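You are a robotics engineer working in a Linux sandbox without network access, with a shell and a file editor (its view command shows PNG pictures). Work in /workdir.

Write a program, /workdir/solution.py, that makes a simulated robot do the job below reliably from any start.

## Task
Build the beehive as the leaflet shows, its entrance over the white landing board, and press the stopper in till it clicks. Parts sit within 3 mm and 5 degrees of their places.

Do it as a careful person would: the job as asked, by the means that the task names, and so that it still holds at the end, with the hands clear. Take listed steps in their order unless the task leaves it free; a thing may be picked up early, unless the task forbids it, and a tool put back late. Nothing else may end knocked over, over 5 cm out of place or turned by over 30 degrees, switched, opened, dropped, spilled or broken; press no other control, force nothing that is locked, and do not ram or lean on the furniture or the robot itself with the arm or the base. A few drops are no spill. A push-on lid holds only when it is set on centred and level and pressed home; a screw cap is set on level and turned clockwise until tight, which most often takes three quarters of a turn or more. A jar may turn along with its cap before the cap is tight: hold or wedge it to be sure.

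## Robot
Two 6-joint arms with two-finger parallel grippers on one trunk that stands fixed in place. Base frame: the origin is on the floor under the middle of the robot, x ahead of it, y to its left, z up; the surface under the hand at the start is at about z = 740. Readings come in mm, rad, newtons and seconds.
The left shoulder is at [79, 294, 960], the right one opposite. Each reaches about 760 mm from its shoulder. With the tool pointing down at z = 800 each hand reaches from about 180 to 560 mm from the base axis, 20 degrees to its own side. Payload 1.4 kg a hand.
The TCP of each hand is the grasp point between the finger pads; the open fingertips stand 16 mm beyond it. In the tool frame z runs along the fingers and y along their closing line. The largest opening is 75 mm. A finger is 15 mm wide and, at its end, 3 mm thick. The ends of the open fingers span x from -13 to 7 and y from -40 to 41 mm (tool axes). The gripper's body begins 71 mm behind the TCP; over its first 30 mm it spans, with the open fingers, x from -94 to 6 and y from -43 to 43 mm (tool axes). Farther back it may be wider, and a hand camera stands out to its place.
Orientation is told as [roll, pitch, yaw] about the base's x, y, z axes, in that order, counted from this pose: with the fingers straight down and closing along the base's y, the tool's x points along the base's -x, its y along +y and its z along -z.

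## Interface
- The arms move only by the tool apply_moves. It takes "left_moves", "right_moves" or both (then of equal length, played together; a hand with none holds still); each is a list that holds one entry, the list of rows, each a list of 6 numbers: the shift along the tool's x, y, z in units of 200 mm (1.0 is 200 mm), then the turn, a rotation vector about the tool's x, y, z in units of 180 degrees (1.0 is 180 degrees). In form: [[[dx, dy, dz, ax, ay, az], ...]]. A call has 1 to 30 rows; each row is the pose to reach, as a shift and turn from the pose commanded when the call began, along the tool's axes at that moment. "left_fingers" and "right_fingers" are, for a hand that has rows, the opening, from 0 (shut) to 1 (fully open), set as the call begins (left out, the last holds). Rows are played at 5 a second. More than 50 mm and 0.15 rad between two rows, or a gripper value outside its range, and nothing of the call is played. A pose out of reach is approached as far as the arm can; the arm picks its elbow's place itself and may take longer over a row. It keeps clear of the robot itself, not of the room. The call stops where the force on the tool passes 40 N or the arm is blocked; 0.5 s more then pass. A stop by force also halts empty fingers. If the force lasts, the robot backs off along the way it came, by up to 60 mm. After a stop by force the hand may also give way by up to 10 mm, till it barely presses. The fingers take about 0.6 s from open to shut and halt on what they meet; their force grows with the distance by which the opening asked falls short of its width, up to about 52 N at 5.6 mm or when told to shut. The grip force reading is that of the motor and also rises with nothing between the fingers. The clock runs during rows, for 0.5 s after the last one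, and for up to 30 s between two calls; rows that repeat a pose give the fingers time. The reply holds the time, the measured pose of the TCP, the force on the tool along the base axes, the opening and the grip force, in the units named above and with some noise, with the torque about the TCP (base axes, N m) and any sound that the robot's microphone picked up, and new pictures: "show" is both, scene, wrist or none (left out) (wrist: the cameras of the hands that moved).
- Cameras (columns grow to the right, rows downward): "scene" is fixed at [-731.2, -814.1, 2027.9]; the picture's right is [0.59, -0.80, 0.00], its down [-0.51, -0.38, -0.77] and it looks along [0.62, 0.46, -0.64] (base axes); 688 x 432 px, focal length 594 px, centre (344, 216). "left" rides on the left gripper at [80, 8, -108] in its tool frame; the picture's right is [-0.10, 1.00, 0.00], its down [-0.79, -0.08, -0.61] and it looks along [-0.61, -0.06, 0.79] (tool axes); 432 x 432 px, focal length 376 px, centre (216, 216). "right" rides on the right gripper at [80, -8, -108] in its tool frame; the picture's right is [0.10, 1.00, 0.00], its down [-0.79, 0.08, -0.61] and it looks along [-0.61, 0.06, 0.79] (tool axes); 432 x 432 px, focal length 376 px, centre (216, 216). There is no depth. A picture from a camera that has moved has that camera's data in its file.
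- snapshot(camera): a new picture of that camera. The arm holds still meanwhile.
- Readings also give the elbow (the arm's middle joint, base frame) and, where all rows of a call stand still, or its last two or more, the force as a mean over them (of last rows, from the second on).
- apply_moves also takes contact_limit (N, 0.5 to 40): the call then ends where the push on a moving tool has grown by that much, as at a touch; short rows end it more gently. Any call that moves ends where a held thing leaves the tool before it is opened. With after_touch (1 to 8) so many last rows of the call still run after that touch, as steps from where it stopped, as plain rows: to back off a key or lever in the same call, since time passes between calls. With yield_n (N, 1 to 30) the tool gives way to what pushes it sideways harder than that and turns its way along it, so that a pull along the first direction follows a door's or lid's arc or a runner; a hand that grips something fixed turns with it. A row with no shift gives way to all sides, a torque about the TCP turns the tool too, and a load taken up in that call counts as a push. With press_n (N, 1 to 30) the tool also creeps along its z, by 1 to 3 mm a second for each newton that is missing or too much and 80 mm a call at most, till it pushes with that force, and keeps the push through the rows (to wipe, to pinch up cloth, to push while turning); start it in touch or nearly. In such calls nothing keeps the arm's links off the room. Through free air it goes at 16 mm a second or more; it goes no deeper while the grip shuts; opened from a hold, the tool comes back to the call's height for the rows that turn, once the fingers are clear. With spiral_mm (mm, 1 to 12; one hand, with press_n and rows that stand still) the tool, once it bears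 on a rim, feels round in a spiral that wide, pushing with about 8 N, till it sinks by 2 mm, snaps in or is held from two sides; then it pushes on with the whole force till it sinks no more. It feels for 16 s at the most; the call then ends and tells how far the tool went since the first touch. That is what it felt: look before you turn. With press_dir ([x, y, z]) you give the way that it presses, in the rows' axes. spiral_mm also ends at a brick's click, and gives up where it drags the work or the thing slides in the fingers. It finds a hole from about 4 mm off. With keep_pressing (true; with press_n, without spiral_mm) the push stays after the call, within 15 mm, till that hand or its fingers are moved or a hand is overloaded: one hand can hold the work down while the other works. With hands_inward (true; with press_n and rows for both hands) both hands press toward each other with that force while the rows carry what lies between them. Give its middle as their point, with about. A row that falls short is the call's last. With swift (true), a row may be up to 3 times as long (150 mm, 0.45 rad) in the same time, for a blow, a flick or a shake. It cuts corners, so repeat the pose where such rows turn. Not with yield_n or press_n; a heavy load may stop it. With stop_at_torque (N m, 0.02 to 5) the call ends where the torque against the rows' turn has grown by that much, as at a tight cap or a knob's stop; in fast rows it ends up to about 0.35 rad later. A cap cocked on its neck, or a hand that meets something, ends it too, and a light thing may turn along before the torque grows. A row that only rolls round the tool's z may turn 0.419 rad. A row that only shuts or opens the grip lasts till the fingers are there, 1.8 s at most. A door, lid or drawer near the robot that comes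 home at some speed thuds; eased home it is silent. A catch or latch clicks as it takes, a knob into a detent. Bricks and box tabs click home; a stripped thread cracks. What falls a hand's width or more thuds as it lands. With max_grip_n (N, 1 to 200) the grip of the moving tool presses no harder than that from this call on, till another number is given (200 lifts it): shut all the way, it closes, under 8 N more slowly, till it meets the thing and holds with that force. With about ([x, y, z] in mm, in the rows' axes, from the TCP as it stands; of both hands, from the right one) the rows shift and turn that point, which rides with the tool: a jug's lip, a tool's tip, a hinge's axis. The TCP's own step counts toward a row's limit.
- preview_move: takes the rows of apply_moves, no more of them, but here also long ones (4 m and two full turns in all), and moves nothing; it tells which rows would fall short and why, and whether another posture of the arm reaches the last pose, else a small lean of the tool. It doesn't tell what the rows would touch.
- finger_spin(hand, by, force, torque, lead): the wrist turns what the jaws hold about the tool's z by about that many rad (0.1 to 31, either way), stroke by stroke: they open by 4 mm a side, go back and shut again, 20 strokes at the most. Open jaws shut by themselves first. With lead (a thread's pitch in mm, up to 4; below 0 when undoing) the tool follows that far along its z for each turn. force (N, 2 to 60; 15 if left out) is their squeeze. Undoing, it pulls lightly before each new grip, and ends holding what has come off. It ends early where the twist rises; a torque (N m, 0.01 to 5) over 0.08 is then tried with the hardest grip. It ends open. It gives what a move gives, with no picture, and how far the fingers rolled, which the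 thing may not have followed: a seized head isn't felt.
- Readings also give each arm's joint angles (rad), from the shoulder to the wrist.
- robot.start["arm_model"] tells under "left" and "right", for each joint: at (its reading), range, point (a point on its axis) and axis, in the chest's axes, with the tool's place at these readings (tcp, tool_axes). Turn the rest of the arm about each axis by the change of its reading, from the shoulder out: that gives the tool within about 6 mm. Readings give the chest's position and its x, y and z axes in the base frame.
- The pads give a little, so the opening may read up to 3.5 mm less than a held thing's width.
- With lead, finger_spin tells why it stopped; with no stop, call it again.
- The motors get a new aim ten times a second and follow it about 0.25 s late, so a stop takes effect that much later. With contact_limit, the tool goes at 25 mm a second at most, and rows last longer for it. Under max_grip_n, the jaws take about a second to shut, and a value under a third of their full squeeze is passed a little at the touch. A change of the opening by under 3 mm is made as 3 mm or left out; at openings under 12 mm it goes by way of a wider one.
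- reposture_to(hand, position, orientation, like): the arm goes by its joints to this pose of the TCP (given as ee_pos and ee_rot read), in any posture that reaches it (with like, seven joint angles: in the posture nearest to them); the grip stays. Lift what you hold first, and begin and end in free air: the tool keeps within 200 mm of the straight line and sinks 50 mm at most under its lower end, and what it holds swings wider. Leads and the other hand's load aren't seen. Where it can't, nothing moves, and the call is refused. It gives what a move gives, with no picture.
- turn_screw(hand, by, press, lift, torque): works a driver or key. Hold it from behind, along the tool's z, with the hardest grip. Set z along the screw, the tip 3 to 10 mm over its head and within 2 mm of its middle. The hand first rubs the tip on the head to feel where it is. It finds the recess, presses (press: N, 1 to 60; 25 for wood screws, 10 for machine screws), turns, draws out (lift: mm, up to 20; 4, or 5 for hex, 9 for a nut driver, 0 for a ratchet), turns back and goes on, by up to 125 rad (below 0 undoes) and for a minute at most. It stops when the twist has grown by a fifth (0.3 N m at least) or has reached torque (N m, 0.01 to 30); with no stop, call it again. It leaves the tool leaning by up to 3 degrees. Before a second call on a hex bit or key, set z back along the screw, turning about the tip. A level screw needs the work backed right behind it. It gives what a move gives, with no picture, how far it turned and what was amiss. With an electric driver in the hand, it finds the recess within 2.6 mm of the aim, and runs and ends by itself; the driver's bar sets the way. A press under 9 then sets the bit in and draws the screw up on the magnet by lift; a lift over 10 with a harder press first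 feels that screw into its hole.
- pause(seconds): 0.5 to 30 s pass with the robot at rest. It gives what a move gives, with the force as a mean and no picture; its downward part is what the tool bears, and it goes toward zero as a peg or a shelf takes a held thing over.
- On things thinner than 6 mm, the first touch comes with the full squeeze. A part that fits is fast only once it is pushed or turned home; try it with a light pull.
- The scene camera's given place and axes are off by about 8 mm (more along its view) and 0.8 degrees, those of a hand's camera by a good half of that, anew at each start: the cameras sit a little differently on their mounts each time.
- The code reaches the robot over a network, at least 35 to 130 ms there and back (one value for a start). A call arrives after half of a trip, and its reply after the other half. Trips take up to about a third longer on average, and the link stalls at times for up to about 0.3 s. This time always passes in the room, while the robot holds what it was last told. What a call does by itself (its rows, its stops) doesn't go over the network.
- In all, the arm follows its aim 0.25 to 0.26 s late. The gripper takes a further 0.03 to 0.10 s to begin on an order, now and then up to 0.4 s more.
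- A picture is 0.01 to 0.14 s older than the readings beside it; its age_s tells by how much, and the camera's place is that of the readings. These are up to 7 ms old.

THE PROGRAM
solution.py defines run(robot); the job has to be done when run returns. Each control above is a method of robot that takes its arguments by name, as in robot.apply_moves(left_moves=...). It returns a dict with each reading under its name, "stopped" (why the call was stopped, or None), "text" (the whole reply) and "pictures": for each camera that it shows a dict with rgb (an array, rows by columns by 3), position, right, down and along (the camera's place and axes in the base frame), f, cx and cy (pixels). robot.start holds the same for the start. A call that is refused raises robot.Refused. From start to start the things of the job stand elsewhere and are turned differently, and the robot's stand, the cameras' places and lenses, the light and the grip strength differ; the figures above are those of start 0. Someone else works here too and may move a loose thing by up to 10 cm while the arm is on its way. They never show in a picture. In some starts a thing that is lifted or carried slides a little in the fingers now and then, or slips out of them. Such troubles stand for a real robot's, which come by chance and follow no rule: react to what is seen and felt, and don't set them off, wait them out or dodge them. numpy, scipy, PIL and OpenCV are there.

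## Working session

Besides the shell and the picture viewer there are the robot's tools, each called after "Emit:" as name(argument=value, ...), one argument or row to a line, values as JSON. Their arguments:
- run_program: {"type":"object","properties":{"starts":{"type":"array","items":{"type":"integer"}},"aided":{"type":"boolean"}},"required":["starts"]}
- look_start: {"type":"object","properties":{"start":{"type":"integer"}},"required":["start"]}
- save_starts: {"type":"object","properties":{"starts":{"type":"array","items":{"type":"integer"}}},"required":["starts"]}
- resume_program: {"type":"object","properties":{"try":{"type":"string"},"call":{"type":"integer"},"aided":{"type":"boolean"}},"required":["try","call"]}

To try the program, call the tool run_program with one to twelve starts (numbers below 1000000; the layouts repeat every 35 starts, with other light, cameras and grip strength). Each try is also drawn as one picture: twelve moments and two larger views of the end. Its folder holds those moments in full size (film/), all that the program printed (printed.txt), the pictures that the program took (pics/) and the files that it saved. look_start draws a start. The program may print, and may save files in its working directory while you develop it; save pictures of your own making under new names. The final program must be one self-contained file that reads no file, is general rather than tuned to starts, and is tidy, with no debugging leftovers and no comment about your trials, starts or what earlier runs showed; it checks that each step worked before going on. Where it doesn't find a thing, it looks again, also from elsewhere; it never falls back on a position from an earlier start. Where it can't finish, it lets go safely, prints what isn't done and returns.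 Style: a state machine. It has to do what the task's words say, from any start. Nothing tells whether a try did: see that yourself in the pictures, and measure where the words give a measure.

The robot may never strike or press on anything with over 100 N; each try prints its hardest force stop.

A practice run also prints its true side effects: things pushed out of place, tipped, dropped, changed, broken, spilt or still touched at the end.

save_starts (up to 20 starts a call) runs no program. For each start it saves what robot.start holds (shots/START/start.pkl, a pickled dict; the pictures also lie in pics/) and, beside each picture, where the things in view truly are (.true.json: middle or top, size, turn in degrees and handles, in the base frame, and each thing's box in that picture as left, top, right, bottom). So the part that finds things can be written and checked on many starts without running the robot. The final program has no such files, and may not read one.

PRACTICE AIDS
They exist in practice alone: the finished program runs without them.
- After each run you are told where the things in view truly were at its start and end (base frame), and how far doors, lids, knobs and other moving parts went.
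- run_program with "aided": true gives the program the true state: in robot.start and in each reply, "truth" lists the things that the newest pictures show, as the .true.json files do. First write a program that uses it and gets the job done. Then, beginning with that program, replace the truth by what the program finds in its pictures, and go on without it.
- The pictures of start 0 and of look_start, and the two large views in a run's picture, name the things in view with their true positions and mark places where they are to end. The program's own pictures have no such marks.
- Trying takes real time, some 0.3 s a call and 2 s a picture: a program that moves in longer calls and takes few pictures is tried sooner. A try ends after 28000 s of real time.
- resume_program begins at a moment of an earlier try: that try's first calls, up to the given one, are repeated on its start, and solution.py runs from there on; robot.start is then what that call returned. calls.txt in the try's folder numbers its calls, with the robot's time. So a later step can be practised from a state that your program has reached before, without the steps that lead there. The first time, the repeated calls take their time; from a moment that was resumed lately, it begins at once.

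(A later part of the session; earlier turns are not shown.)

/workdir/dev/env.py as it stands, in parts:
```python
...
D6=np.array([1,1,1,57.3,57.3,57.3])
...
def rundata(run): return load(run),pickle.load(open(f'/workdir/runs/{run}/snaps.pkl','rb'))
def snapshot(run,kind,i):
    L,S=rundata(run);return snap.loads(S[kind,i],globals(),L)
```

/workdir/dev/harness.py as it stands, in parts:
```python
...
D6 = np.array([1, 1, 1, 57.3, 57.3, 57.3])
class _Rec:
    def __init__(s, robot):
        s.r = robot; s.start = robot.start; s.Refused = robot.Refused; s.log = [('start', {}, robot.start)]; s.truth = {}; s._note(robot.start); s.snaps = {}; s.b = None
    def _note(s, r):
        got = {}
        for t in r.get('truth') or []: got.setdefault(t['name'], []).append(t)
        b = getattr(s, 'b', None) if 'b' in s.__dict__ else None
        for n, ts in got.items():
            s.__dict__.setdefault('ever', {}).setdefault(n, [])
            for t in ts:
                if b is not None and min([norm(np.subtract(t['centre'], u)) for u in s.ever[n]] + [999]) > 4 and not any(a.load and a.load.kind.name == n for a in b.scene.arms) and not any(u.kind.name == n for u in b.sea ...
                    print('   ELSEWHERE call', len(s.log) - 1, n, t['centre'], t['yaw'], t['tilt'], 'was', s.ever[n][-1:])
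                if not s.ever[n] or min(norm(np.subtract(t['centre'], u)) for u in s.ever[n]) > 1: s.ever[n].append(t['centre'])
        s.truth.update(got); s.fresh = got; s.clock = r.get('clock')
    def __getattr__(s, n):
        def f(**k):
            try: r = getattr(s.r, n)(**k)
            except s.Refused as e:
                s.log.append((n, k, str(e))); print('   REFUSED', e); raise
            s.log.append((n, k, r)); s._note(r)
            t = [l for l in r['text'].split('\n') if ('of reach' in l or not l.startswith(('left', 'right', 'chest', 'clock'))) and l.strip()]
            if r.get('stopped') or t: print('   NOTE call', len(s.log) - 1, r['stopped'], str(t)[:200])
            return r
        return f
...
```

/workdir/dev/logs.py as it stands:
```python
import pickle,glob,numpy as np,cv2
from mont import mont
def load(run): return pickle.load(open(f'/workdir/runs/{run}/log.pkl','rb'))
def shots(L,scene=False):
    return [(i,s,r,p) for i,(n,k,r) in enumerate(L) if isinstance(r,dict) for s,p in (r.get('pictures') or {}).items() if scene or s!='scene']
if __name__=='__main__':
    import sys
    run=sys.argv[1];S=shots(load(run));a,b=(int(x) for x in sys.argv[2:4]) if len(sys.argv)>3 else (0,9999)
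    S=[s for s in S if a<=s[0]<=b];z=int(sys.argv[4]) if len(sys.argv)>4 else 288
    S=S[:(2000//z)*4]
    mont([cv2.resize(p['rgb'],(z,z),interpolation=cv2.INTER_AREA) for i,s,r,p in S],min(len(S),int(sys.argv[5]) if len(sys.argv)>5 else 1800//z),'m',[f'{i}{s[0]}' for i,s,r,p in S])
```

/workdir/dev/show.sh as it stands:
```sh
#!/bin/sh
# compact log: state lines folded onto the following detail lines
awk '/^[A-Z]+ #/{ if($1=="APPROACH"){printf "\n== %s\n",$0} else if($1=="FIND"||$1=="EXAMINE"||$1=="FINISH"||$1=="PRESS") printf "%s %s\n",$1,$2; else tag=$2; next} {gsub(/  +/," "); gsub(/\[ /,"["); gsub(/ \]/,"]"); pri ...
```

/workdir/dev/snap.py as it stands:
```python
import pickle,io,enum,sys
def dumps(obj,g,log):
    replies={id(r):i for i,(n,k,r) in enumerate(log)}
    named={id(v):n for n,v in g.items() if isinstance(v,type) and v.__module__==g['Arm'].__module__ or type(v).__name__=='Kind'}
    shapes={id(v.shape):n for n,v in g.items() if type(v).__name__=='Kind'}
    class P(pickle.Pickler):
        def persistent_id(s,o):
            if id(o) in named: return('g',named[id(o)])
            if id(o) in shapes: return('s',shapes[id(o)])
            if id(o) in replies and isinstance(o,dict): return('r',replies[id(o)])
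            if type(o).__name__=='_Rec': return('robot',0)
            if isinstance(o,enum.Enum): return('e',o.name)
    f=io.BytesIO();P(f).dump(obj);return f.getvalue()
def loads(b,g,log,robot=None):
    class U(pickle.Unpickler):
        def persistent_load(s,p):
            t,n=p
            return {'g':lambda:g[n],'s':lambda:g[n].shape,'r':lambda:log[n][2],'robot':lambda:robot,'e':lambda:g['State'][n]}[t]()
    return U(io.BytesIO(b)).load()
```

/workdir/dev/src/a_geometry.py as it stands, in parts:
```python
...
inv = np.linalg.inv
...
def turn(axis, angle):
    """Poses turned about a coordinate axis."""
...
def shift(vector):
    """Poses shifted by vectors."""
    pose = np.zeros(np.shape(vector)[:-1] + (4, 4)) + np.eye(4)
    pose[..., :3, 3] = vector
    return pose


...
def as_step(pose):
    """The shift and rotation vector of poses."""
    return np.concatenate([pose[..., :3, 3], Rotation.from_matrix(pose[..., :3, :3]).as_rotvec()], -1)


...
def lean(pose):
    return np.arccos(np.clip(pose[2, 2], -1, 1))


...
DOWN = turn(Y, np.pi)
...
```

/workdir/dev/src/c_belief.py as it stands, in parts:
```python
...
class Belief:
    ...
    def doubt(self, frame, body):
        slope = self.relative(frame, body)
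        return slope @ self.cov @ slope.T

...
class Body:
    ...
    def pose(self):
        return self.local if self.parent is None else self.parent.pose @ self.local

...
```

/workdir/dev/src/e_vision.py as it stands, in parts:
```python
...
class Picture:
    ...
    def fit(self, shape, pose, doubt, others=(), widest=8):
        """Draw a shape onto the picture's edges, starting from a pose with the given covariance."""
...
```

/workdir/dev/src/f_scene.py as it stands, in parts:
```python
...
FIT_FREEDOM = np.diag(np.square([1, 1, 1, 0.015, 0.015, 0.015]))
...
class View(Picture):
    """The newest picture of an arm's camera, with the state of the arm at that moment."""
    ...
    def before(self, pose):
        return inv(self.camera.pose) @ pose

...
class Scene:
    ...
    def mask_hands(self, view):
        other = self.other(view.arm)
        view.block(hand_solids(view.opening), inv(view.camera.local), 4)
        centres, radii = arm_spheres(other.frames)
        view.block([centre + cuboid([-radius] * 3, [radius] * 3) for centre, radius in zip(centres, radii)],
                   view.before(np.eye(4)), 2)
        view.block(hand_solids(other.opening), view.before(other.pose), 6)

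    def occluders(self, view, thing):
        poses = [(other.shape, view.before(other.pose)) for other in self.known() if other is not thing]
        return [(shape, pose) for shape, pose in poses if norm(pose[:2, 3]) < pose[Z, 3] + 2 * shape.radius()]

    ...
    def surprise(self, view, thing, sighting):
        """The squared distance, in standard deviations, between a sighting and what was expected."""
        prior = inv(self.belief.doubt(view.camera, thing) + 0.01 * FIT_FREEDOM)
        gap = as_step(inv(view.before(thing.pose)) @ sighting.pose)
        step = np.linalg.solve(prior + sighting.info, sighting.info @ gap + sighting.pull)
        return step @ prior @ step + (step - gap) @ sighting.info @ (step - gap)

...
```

```bash
cd /workdir/dev; for s in 0 1 4 6 7 8 10 12 14 16 17 19; do echo "--- $s"; grep -h -E "NOTE|ELSEWHERE|REFUSED|FIND|EXAMINE|tight|Error" ../runs/017_start$s/out.txt | grep -v "stops so far" | cut -c1-170 | head -14; done
```

```text
--- 0
   ELSEWHERE call 4 sealed honey jar [710.0, -420.0, 785.0] -75.0 0 was []
   ELSEWHERE call 4 sealed honey jar [725.0, -330.0, 785.0] -90.0 0 was [[710.0, -420.0, 785.0]]
EXAMINE #16 t=27 
  tight path -6.1
  tight path -6.8
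   ELSEWHERE call 53 entrance spout [305.0, 46.0, 753.0] -5.0 0 was [[253.0, 48.0, 753.0]]
   ELSEWHERE call 54 entrance spout [350.0, 44.0, 753.0] -10.0 0 was [[305.0, 46.0, 753.0]]
   NOTE call 71 None ["left hand out of reach, approached as far as the arm can: row 2 (row 2: the arm would meet the robot's body; short by 11.0 mm and 0.0 rad)"]
   NOTE call 72 None ["left hand out of reach, approached as far as the arm can: row 1 (row 1: the arm would meet the robot's body; short by 35.0 mm and 0.035 rad)"]
   NOTE call 73 None ["left hand out of reach, approached as far as the arm can: row 1 (row 1: the arm would meet the robot's body; short by 7.0 mm and 0.0 rad)"]
   NOTE call 74 None ["left hand out of reach, approached as far as the arm can: row 1 (row 1: the arm would meet the robot's body; short by 28.0 mm and 0.017 rad)"]
   NOTE call 75 None ["left hand out of reach, approached as far as the arm can: row 1 (row 1: the arm would meet the robot's body; short by 28.0 mm and 0.017 rad)"]
   NOTE call 76 None ["left hand out of reach, approached as far as the arm can: row 1 (row 1: the arm would meet the robot's body; short by 28.0 mm and 0.017 rad)"]
   NOTE call 84 None ["left hand out of reach, approached as far as the arm can: row 2 (row 2: the arm would meet the robot's body; short by 4.0 mm and 0.017 rad)"]
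--- 1
   ELSEWHERE call 13 leaflet [734.0, 161.0, 873.0] -91.0 0 was []
EXAMINE #16 t=26 
   ELSEWHERE call 18 yellow nest box [259.0, 393.0, 770.0] -98.0 0 was [[267.0, 363.0, 770.0]]
  tight path -5.5
--- 4
   ELSEWHERE call 4 sealed honey jar [710.0, -470.0, 785.0] -75.0 0 was []
   ELSEWHERE call 4 sealed honey jar [725.0, -380.0, 785.0] -90.0 0 was [[710.0, -470.0, 785.0]]
EXAMINE #16 t=27 
  tight path -12.0
   ELSEWHERE call 39 mill post [355.0, -865.0, 781.0] -90.0 0 was []
   ELSEWHERE call 40 mill post [435.0, -865.0, 781.0] -90.0 0 was [[355.0, -865.0, 781.0]]
FIND #74 t=177 
FIND #92 t=216 
   ELSEWHERE call 93 brass bush [335.0, -930.0, 749.0] -90.0 0 was []
   ELSEWHERE call 93 brass bush [403.0, -930.0, 749.0] -90.0 0 was [[335.0, -930.0, 749.0]]
EXAMINE #110 t=252 
EXAMINE #113 t=260 
EXAMINE #116 t=268 
EXAMINE #117 t=272 
--- 6
EXAMINE #16 t=28 
   ELSEWHERE call 18 leaflet [783.0, 162.0, 873.0] -87.0 0 was []
   NOTE call 54 None ["left hand out of reach, approached as far as the arm can: row 2 (row 2: the arm would meet the robot's body; short by 3.0 mm and 0.017 rad)"]
   NOTE call 55 None ["left hand out of reach, approached as far as the arm can: row 1 (row 1: the arm would meet the robot's body; short by 7.0 mm and 0.0 rad)"]
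   NOTE call 56 None ["left hand out of reach, approached as far as the arm can: row 2 (row 2: the arm would meet the robot's body; short by 13.0 mm and 0.035 rad)"]
   NOTE call 57 None ["left hand out of reach, approached as far as the arm can: row 2 (row 2: the arm would meet the robot's body; short by 11.0 mm and 0.035 rad)"]
   NOTE call 58 None ["left hand out of reach, approached as far as the arm can: row 2 (row 2: the arm would meet the robot's body; short by 13.0 mm and 0.035 rad)"]
   NOTE call 92 stopped in row 10 (left hand): the held thing left the tool; the commanded pose is now the measured one ['stopped in row 10 (left hand): the held thing le
FIND #92 t=215 
FIND #108 t=246 
FIND #126 t=286 
FIND #144 t=326 
--- 7
   ELSEWHERE call 4 sealed honey jar [710.0, -520.0, 785.0] -75.0 0 was []
   ELSEWHERE call 4 sealed honey jar [725.0, -430.0, 785.0] -90.0 0 was [[710.0, -520.0, 785.0]]
EXAMINE #16 t=27 
  tight path -11.5
  tight path -8.4
   NOTE call 191 None ['heard: snap']
--- 8
   ELSEWHERE call 4 sealed honey jar [760.0, -420.0, 785.0] -75.0 0 was []
   ELSEWHERE call 13 leaflet [744.0, 222.0, 873.0] -94.0 0 was []
EXAMINE #16 t=27 
EXAMINE #19 t=50 
   ELSEWHERE call 40 sealed honey jar [775.0, -330.0, 785.0] -90.0 0 was [[760.0, -420.0, 785.0]]
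--- 10
EXAMINE #16 t=27 
   ELSEWHERE call 26 leaflet [792.0, -55.0, 873.0] -90.0 0 was []
   ELSEWHERE call 36 sealed honey jar [825.0, -430.0, 785.0] -90.0 0 was []
   ELSEWHERE call 36 sealed honey jar [810.0, -520.0, 785.0] -75.0 0 was [[825.0, -430.0, 785.0]]
   ELSEWHERE call 78 green brood box [608.0, 248.0, 770.0] -87.0 0 was [[559.0, 273.0, 770.0]]
   ELSEWHERE call 79 green brood box [629.0, 239.0, 770.0] -87.0 0 was [[608.0, 248.0, 770.0]]
FIND #80 t=189 
   ELSEWHERE call 81 green brood box [630.0, 232.0, 770.0] -84.0 0 was [[629.0, 239.0, 770.0]]
   NOTE call 187 None ['heard: snap']
--- 12
   ELSEWHERE call 4 sealed honey jar [760.0, -420.0, 785.0] -75.0 0 was []
EXAMINE #16 t=28 
  tight path -10.9
--- 14
   ELSEWHERE call 4 sealed honey jar [760.0, -470.0, 785.0] -75.0 0 was []
EXAMINE #16 t=27 
EXAMINE #19 t=47 
   ELSEWHERE call 123 sealed honey jar [775.0, -380.0, 785.0] -90.0 0 was [[760.0, -470.0, 785.0]]
   ELSEWHERE call 123 mill post [405.0, -865.0, 781.0] -90.0 0 was []
   ELSEWHERE call 123 mill post [485.0, -865.0, 781.0] -90.0 0 was [[405.0, -865.0, 781.0]]
--- 16
   ELSEWHERE call 4 sealed honey jar [710.0, -470.0, 785.0] -75.0 0 was []
   ELSEWHERE call 4 sealed honey jar [725.0, -380.0, 785.0] -90.0 0 was [[710.0, -470.0, 785.0]]
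EXAMINE #16 t=27 
EXAMINE #17 t=45 
FIND #75 t=176 
EXAMINE #77 t=180 
EXAMINE #78 t=183 
EXAMINE #79 t=186 
EXAMINE #80 t=190 
EXAMINE #84 t=201 
  tight path -9.6
FIND #161 t=385 
  tight path -5.0
   NOTE call 209 None ['heard: snap']
--- 17
   ELSEWHERE call 4 sealed honey jar [710.0, -470.0, 785.0] -75.0 0 was []
   ELSEWHERE call 4 sealed honey jar [725.0, -380.0, 785.0] -90.0 0 was [[710.0, -470.0, 785.0]]
EXAMINE #16 t=26 
  tight path -13.9
--- 19
   ELSEWHERE call 4 vent stopper [432.0, -440.0, 753.0] 42.0 0 was []
   ELSEWHERE call 4 sealed honey jar [710.0, -520.0, 785.0] -75.0 0 was []
   ELSEWHERE call 4 sealed honey jar [725.0, -430.0, 785.0] -90.0 0 was [[710.0, -520.0, 785.0]]
EXAMINE #16 t=27 
  tight path -5.4
   NOTE call 230 None ['heard: snap']
```

```bash
cd /workdir/dev; sed -i 's/if b is not None and min(\[norm/if b is not None and s.ever[n] and n in KN and min([norm/' harness.py; sed -i 's/^class _Rec:/KN = [k.name for k, _, _ in ASSEMBLY] + ["hive floor"]\nclass _Rec:/' harness.py; sed -i "s/if r.get('stopped') or t: print('   NOTE call', len(s.log) - 1, r\['stopped'\], str(t)\[:200\])/t = [l.replace('hand out of reach, approached as far as the arm can', 'OOR').replace('the commanded pose is now the measured one', '')[:130] for l in t if not l.startswith('stops so far')]\n            if t: print('   NOTE call', len(s.log) - 1, *t)/" harness.py; for s in 1 12; do echo "--- $s"; ./show.sh 017_start$s | grep -v "stops so far: .'\]$" | cut -c1-190 | head -34; done
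```

```text
--- 1
#0 ELSEWHERE call 13 leaflet [734.0, 161.0, 873.0] -91.0 0 was []
EXAMINE #16
#17 plan left cost 3.2 tilt 0 hold 0 to seat

== APPROACH #17 t=40 yellow nest box
 ELSEWHERE call 18 yellow nest box [259.0, 393.0, 770.0] -98.0 0 was [[267.0, 363.0, 770.0]]
 seen None [0.1 -0.3 0. -0. -0. 0.]
 seen None [0. -0.3 0. -0. -0. 0.]
#24 off grip [0.7 -2. -20.1 0.5 0.7 -0.1]
 NOTE call 25 stopped in row 1 (left hand): the force on the tool passed its limit at 42 N (the readings are from after the stop); the commanded pose is now the measured one ['stops so far: 
 NOTE call 26 None ['stops so far: 1, the hardest at 42 N']
 NOTE call 27 None ['stops so far: 1, the hardest at 42 N']
#27 plan left cost 3.3 tilt -8 hold 0 to seat

== APPROACH #27 t=60 yellow nest box
 NOTE call 28 None ['stops so far: 1, the hardest at 42 N']
 seen None [0. -0. 0. -0. -0. -0.]
 NOTE call 29 None ['stops so far: 1, the hardest at 42 N']
 NOTE call 30 None ['stops so far: 1, the hardest at 42 N']
 seen None [-0. -0. 0. -0. -0. -0.]
 NOTE call 31 None ['stops so far: 1, the hardest at 42 N']
 NOTE call 32 None ['stops so far: 1, the hardest at 42 N']
 NOTE call 33 None ['stops so far: 1, the hardest at 42 N']
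 NOTE call 34 stopped in row 2 (left hand): the force on the tool passed its limit at 45 N (the readings are from after the stop); the commanded pose is now the measured one ['stops so far: 
#34 off grip [5.5 -4.6 -25.6 2.1 2.3 0.8]
 NOTE call 35 None ['stops so far: 2, the hardest at 45 N']
 NOTE call 36 None ['stops so far: 2, the hardest at 45 N']
 NOTE call 37 None ['stops so far: 2, the hardest at 45 N']
#37 plan left cost 3.6 tilt -8 hold 1 to seat

== APPROACH #37 t=77 yellow nest box
 NOTE call 38 None ['stops so far: 2, the hardest at 45 N']
 NOTE call 39 None ['stops so far: 2, the hardest at 45 N']
 seen True [0. 0.1 -0. -0. 0. -0.]
--- 12
#0 ELSEWHERE call 4 sealed honey jar [760.0, -420.0, 785.0] -75.0 0 was []
EXAMINE #16
#17 plan left cost 3.2 tilt 7 hold 1 to seat

== APPROACH #17 t=43 yellow nest box
 tight path -10.9
 seen True [0. -0.7 -0. -0. 0. 0.]
 seen True [-0.1 -0.8 -0. -0. 0. 0.]
#22 off grip [-0.4 0.3 -0.6 0.1 0. -0.]
 in hand True 19.8 [-0.2 0.3 -0.4 -0.5 0.1 0.1] [0.5 0.2 0.4 0.3 0.3 0.2]
#25 align True None [5.4 -1.7 6.8 -0.9 0.9 0.1] +- [0.8 0.4 0.9] | true [0.3 0.3 2.] yaw 0 tilt 0
 align True None [0.1 0.4 16.3 0.1 0.2 0.2] +- [0.7 0.4 0.8] | true [-4.9 1.4 12.] yaw 0 tilt 1
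#28 mouth [-2.8 -1.1 13.7 -0.4 0.9 -0.] [9.1, -4.6, 4.8] | true [-7.7 -0.1 10.] yaw 0 tilt 1
#29 align True None [-2. 0.4 15.6 -0. 0.5 -0.2] +- [0.7 0.4 0.7] | true [-6.9 1. 11.] yaw -1 tilt 1
#31 mouth [-3.5 0.1 13.4 0. 1.3 0.] [-3.0, 1.1, 2.2] | true [-8. 1.9 10.] yaw 0 tilt 1
#32 align True None [-1.6 -0.8 16. -0.2 0.2 -0.3] +- [0.6 0.4 0.7] | true [-6.7 0.1 12.] yaw -1 tilt 1
#34 mouth [-1.5 -0. 13.5 -0.1 1.3 -0.2] [-7.3, 3.5, 3.5] | true [-6.7 0.1 10.] yaw 0 tilt 1
#35 align True None [-0.6 -3.3 14.5 -0.5 0.6 0.1] +- [0.6 0.4 0.7] | true [-5.4 -1.7 10.] yaw 0 tilt 0
 align True None [-0.9 1.1 16.2 0.3 0.1 -0.2] +- [0.6 0.3 0.6] | true [-6.1 2.2 12.] yaw -1 tilt 1
#38 mouth [-1.8 -2.4 13. -0.4 0.5 -0.] [-4.0, 1.5, 3.6] | true [-7.5 -1.1 10.] yaw 0 tilt 0
#39 align True None [-1.8 -2.4 14.9 -0.8 0.4 -0.] +- [0.6 0.4 0.6] | true [-6.5 -0.9 10.] yaw 0 tilt 0
 align True None [-1.7 -1.8 14.9 -0.5 0.2 -0.] +- [0.6 0.3 0.6] | true [-6.7 0.1 11.] yaw -1 tilt 0
#42 mouth [-1. -0.9 12.7 -0.4 0.6 0.1] [-3.7, 2.7, 4.3] | true [-6.7 0.1 10.] yaw 0 tilt 0
#43 align True None [-0.7 -1.9 14.3 -0.4 0.5 -0.] +- [0.6 0.3 0.6] | true [-5.6 -0.7 10.] yaw -1 tilt 0
#45 mouth [-1. -2.1 12.9 -0.4 0.4 -0.3] [-4.5, 1.7, 4.0] | true [-5.6 -0.7 10.] yaw -1 tilt 0
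#46 align True None [0.2 -0. 15. -0. 0.2 -0.2] +- [0.6 0.3 0.6] | true [-4.9 1.4 11.] yaw -1 tilt 1
#48 mouth [0.6 0. 13. -0.1 0.9 -0.2] [3.2, -0.4, 6.5] | true [-4.7 0.4 10.] yaw 0 tilt 1
#49 align True None [0.1 0.3 14.9 0. -0.1 0.] +- [0.6 0.3 0.6] | true [-4.9 1.4 11.] yaw 0 tilt 1
#51 mouth [-1.2 -1.2 12.4 -0.5 0.1 0.3] [-12.4, 4.7, 3.6] | true [-6.7 0.1 10.] yaw 0 tilt 0
#55 check [-1.8 -1. 12.2 -2.4 -4. 0.2] | true [-9.2 2.7 10.] yaw 0 tilt 6
#55 plan left cost 3.4 tilt 14 hold 1 to seat

== APPROACH #55 t=136 yellow nest box
 seen True [-0.3 0.2 -0.6 -0. -0. 0.]
```

```bash
cd /workdir/dev; cat t_look.py; python3 t_look.py 017_start12 25 27 28 29 -d 2>&1 | tail -30
```

```text
"""t_look.py RUN call... [-z zoom] [-c x,y,size] [-d]: replay looks and draw"""
from env import *
import env,argparse
p=argparse.ArgumentParser();p.add_argument('run');p.add_argument('calls',type=int,nargs='+');p.add_argument('-z',type=float,default=1.4);p.add_argument('-c',default='0,0,432');p.add_argument('-d',action='store_true');p.add_argument('-n',type=int,default=3);p.add_argument('-r',action='store_true')
A=p.parse_args();x,y,w=map(int,A.c.split(','));ims=[];labs=[];env.DEBUG=2*A.d
for i in A.calls:
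    i=max(j for k,j in rundata(A.run)[1] if k=='look' and j<=i)
    b,arm,a=snapshot(A.run,'look',i);v=View(arm);ver=b.scene.observe(arm,*a);b.scene.mask_hands(v)
    print(i,{t.kind.name.split()[-2 if 'box' in t.kind.name else -1]:s for t,s in ver.items() if s is not None})
    im=draw(v,[] if A.r else [(t.shape,v.before(t.pose)) for t in b.scene.known()],z=A.z,mask=not A.r);z=A.z
    ims.append(im[int(y*z):int(y*z)+int(w*z),int(x*z):int(x*z)+int(w*z)]);labs.append(str(i))
mont(ims,min(A.n,len(ims)),'m',labs)
view left [499.  81. 861.]
   track yellow nest box blur 0.8 share 0.24 q 0.82 n 90 1
   track red hive roof blur 3.4 share 0.31 q 0.84 n 96 4
25 {'nest': True, 'roof': True}
view left [495.  81. 819.]
   track yellow nest box blur 0.6 share 0.24 q 0.67 n 101 962
   track red hive roof blur 1.6 share 0.28 q 0.79 n 90 5
27 {'nest': True, 'roof': True}
view left [501.  80. 829.]
   track yellow nest box blur 1.0 share 0.27 q 0.71 n 101 0
   track red hive roof blur 1.3 share 0.28 q 0.81 n 94 7
28 {'nest': True, 'roof': True}
view left [501.  80. 829.]
   track yellow nest box blur 1.0 share 0.27 q 0.71 n 101 0
   track red hive roof blur 1.3 share 0.28 q 0.81 n 94 7
28 {'nest': True, 'roof': True}
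```

View /workdir/dev/pics/m.png

```text
The path /workdir/dev/pics/m.png does not exist. Please provide a valid path.
```

View /workdir/pics/m.png

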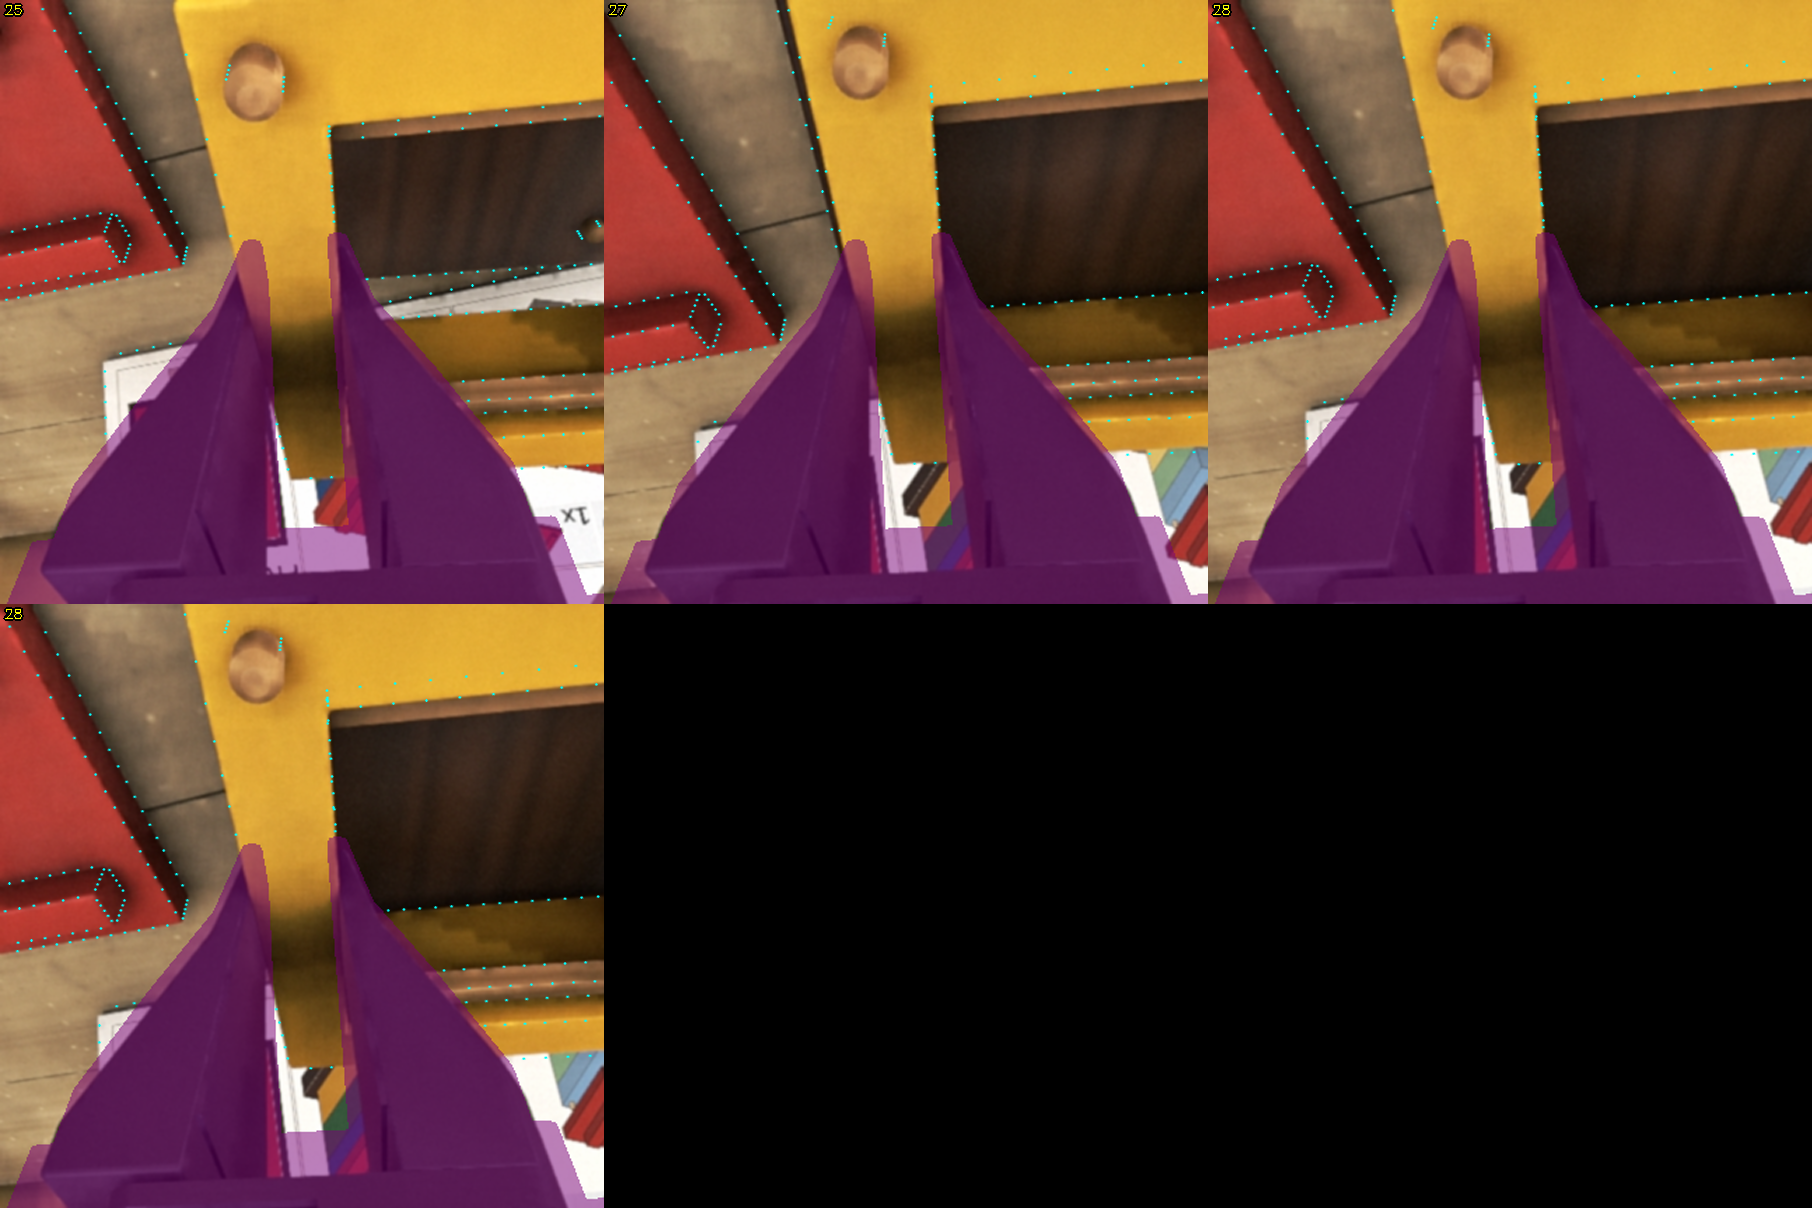

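```bash
cd /workdir/dev; cat > t_slide.py <<'E'
from env import *
import env
for run in sys.argv[1:]:
    L,S=rundata(run);lastq={}
    for i in sorted(j for k,j in S if k=='look'):
        b,arm,a=snapshot(run,'look',i);t=arm.load
        if t is None: continue
        sc=b.scene;v=View(arm);sc.mask_hands(v);pose=v.before(t.pose);oth=sc.occluders(v,t);d=sc.belief.doubt(v.camera,t)
        s=v.fit(t.shape,pose,4*d+FIT_FREEDOM,oth,3)
        sur=sc.surprise(v,t,s) if s.count else -1
        if sur>25 or s.quality<0.6:
            tool=inv(t.local);best=[]
            for dx,dz,th in itertools.product((-6,-3,0,3,6),(-3,0,3,6,9),(-.12,-.06,0,.06,.12)):
                p=pose@tool@shift([dx,0,dz])@turn(Y,th)@t.local
                f=v.fit(t.shape,p,4*d+4*FIT_FREEDOM,oth,2)
                best.append((f.quality,f.count,as_step(t.local@inv(pose)@f.pose@tool)*D6))
            best.sort(key=lambda x:-x[0]);st=max((j for k,j in S if k=='state' and j<=i-1));
            print(run[4:],i,snapshot(run,'state',st)[1].name,t.kind.name[:6],'q %.2f s %d'%(s.quality,sur),'-> q %.2f n %d'%best[0][:2],best[0][2].round(1),'tilt %.0f'%np.degrees(lean(arm.pose@DOWN)))
E
python3 t_slide.py 017_start12 017_start17 017_start6 017_start4 017_start0 017_start19 017_start16 017_start10 | cut -c1-130 | awk '{c[$1]++; if(c[$1]<9)print}'
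```

```text
start12 27 ALIGN yellow q 0.47 s 6 -> q 0.81 n 99 [ 1.7  0.2  4.4 -0.1  0.1 -0. ] tilt 7
start12 87 ALIGN yellow q 0.37 s 13 -> q 0.76 n 103 [ 2.8 -0.1  2.9 -0.1  0.2  0.4] tilt 15
start12 112 ALIGN yellow q 0.41 s 8 -> q 0.87 n 106 [ 0.5 -0.1  2.6  0.3  0.4  0.1] tilt 15
start17 24 GRASP yellow q 0.38 s 1 -> q 0.54 n 87 [ 2.   0.3 -0.8  0.7 -9.2 -0. ] tilt 0
start17 25 CARRY yellow q 0.38 s 3 -> q 0.51 n 98 [-2.8  0.   1.2  0.1 -9.6  0.2] tilt 1
start17 27 ALIGN yellow q 0.33 s 3 -> q 0.63 n 93 [ 2.3 -0.1  4.3  1.  -9.   0.4] tilt 1
start17 28 ALIGN yellow q 0.37 s 3 -> q 0.56 n 88 [ 2.9  0.   3.7  1.6 -8.3  0. ] tilt 1
start17 29 ALIGN yellow q 0.31 s 5 -> q 0.64 n 91 [ 2.3 -0.1  3.7  1.2 -9.2  0.2] tilt 1
start17 32 ALIGN yellow q 0.36 s 6 -> q 0.51 n 92 [ 1.6 -0.5  1.2 -1.1 -9.5  0.9] tilt 1
start17 33 ALIGN yellow q 0.36 s 8 -> q 0.49 n 92 [ 1.7 -0.4  1.3 -0.9 -9.4  0.7] tilt 1
start17 34 ALIGN yellow q 0.37 s 6 -> q 0.51 n 92 [ 1.7 -0.3  1.1 -1.1 -9.3  0.6] tilt 1
start6 41 GRASP entran q 0.54 s 1 -> q 0.75 n 55 [ 0.2 -0.1  3.2  0.5 -2.   0.3] tilt 1
start6 61 CARRY entran q 0.46 s 2 -> q 0.88 n 54 [ 2.1  0.2  0.3  0.5  1.  -0. ] tilt 22
start6 63 ALIGN entran q 0.49 s 1 -> q 0.89 n 54 [ 1.3 -0.2  1.7 -0.3  0.9 -0. ] tilt 22
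start6 65 INSERT entran q 0.41 s 2 -> q 0.93 n 38 [ 0.8 -0.3  2.4 -1.1  2.6  0.2] tilt 23
start4 61 CARRY entran q 0.47 s 4 -> q 0.89 n 50 [ 0.9  0.4  1.5  1.2  2.8 -0.1] tilt 21
start4 63 ALIGN entran q 0.14 s 1 -> q 0.34 n 43 [-5.7  0.  -2.9 -0.   0.1  0.4] tilt 21
start4 66 ALIGN entran q 0.17 s 0 -> q 0.40 n 47 [-3.6 -0.4  0.6 -0.1 -2.  -0.6] tilt 21
start4 69 ALIGN entran q 0.29 s 3 -> q 0.38 n 53 [ 3.8 -0.2 -1.  -0.2 -7.5 -0.9] tilt 21
start4 71 INSERT entran q 0.53 s 1 -> q 0.94 n 37 [1.2 0.4 0.9 1.1 3.4 0.2] tilt 22
start0 66 INSERT entran q 0.00 s -1 -> q 0.90 n 26 [ 2.   0.  -1.9  0.  -6.3  0.3] tilt 0
start0 88 CARRY brood  q 0.29 s 8 -> q 0.51 n 138 [-6.1 -0.6  8.8 -0.6 -7.8  0. ] tilt 8
start0 90 ALIGN brood  q 0.29 s 5 -> q 0.55 n 138 [-5.5 -0.1  8.8 -0.  -8.7 -0.7] tilt 8
start0 91 ALIGN brood  q 0.31 s 3 -> q 0.59 n 137 [-5.1 -0.1  8.6  0.4 -8.9 -0.3] tilt 8
start0 92 ALIGN brood  q 0.37 s 3 -> q 0.61 n 139 [-2.3 -0.4  4.5 -0.1 -8.6  0.1] tilt 8
start0 95 ALIGN brood  q 0.88 s 40 -> q 0.90 n 146 [ 1.   0.1  1.4  1.2 -2.8  0.3] tilt 7
start16 26 GRASP yellow q 0.34 s 3 -> q 0.78 n 96 [ 0.  -0.4 -0.3 -0.5 -8.4  0. ] tilt 1
start16 27 CARRY yellow q 0.53 s 1 -> q 0.81 n 96 [-1.6  0.2 -0.4 -0.9 -6.6 -0.7] tilt 2
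start16 29 ALIGN yellow q 0.54 s 1 -> q 0.81 n 96 [-1.7 -0.  -1.1 -1.1 -6.5 -0.3] tilt 2
start16 30 ALIGN yellow q 0.53 s 8 -> q 0.87 n 86 [-1.5  0.2  0.3 -0.4 -6.4 -0.8] tilt 3
start16 31 ALIGN yellow q 0.58 s 3 -> q 0.79 n 96 [-1.7 -0.  -1.2 -1.1 -6.6 -0.3] tilt 3
start16 33 INSERT yellow q 0.37 s 9 -> q 0.90 n 94 [-1.3  0.2 -2.4 -1.  -0.4 -0.4] tilt 2
start16 61 ALIGN entran q 0.32 s 7 -> q 0.38 n 49 [-1.8  0.9  0.7  0.2  1.9  0.1] tilt 22
start16 64 ALIGN entran q 0.24 s 0 -> q 0.36 n 47 [ 0.  -0.2 -2.6 -0.   3.1  0.2] tilt 22
```

```bash
cd /workdir/dev; ./show.sh 017_start4 | cut -c1-170 | sed -n '22,62p'; python3 t_look.py 017_start4 61 63 66 71 74 76 -z 1.3
```

```text
 seen True [0.1 -0.7 0. 0. 0. -0.]
#43 off grip [-0.3 -1.1 -0.6 -0.1 0. 0.1]
 in hand True 25.5 [0. 0.1 -0.3 0.3 -0.2 0.3] [0.2 0.4 0.6 0.6 0.7 0.5]
#46 align True None [-1.5 -0.9 6.6 0.1 0.3 -0.1] +- [2.5 2.1 0.8] 
#52 plan right cost 4.5 tilt 21 hold 2 to seat

== APPROACH #52 t=123 entrance spout
 seen True [-0.1 0.1 0. -0. -0. 0.]
 seen True [-0.1 0.1 0. -0. -0. 0.]
#58 off grip [-0.4 -0.7 -0.1 0.2 -0.1 -0.2]
 in hand True 25.2 [-0.2 -0. -0.2 -0. 0.2 -0.1] [0.2 0.7 0.4 0.5 0.6 0.5]
#61 align False True [0.2 -22.1 -1.7 0.1 0. 0.1] +- [0.3 0.8 0.5] | true [0.4 -21. -4.7] yaw 0 tilt 1
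#63 mouth [2.6 -15.8 -0.1 -0.4 -0.4 -0.1] [-4.5, -3.9, -2.8] | true [1.4 -19. -3.7] yaw 0 tilt 2
#64 align False True [0.5 -22.7 -0.9 0.1 -0.3 0.1] +- [0.3 0.8 0.5] | true [0.4 -23. -3.7] yaw 0 tilt 1
#66 mouth [1.9 -16.2 -0.2 -0.1 -0.4 0.] [-4.1, -4.7, -0.5] | true [0.4 -19. -3.7] yaw 0 tilt 2
#67 align False True [0.3 -21.3 -0.4 0.2 -0. 0.2] +- [0.3 0.8 0.5] | true [0.4 -22. -3.7] yaw 0 tilt 1
#69 mouth [0.3 -5.1 3. 1.4 0.2 -0.9] [0.8, 2.3, -1.1] | true [-0.3 -7. 0.3] yaw -1 tilt 0
 home [0.6 -2.8 2.3 -0.2 -0.7 -0.8] | true [-0.2 -0. -0.7] yaw 0 tilt 1
#74 check [0.8 -2.8 0.4 1. -1.1 0.] | true [0.7 -1. -1.7] yaw 0 tilt 3
FIND #74
FIND #92
#92 ELSEWHERE call 93 brass bush [335.0, -930.0, 749.0] -90.0 0 was []
 ELSEWHERE call 93 brass bush [403.0, -930.0, 749.0] -90.0 0 was [[335.0, -930.0, 749.0]]
EXAMINE #110
EXAMINE #113
EXAMINE #116
EXAMINE #117
EXAMINE #118
EXAMINE #119
FINISH #119
#119Not done: brood divider is not in place.
Not done: green brood box is not in place.
Not done: blue honey box is not in place.
Not done: feeder cup is not in place.
Not done: feeder cup is not in place.
Not done: red hive roof is not in place.
Not done: vent stopper is not in place.
real 381 cpu 29 sim 282.6 calls 124 pics 71
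61 {'nest': True, 'floor': True}
63 {'spout': False, 'nest': True, 'floor': False}
66 {'spout': False, 'nest': True}
71 {'spout': True, 'nest': True}
74 {'spout': True, 'nest': True}
75 {'spout': True, 'nest': True}
```

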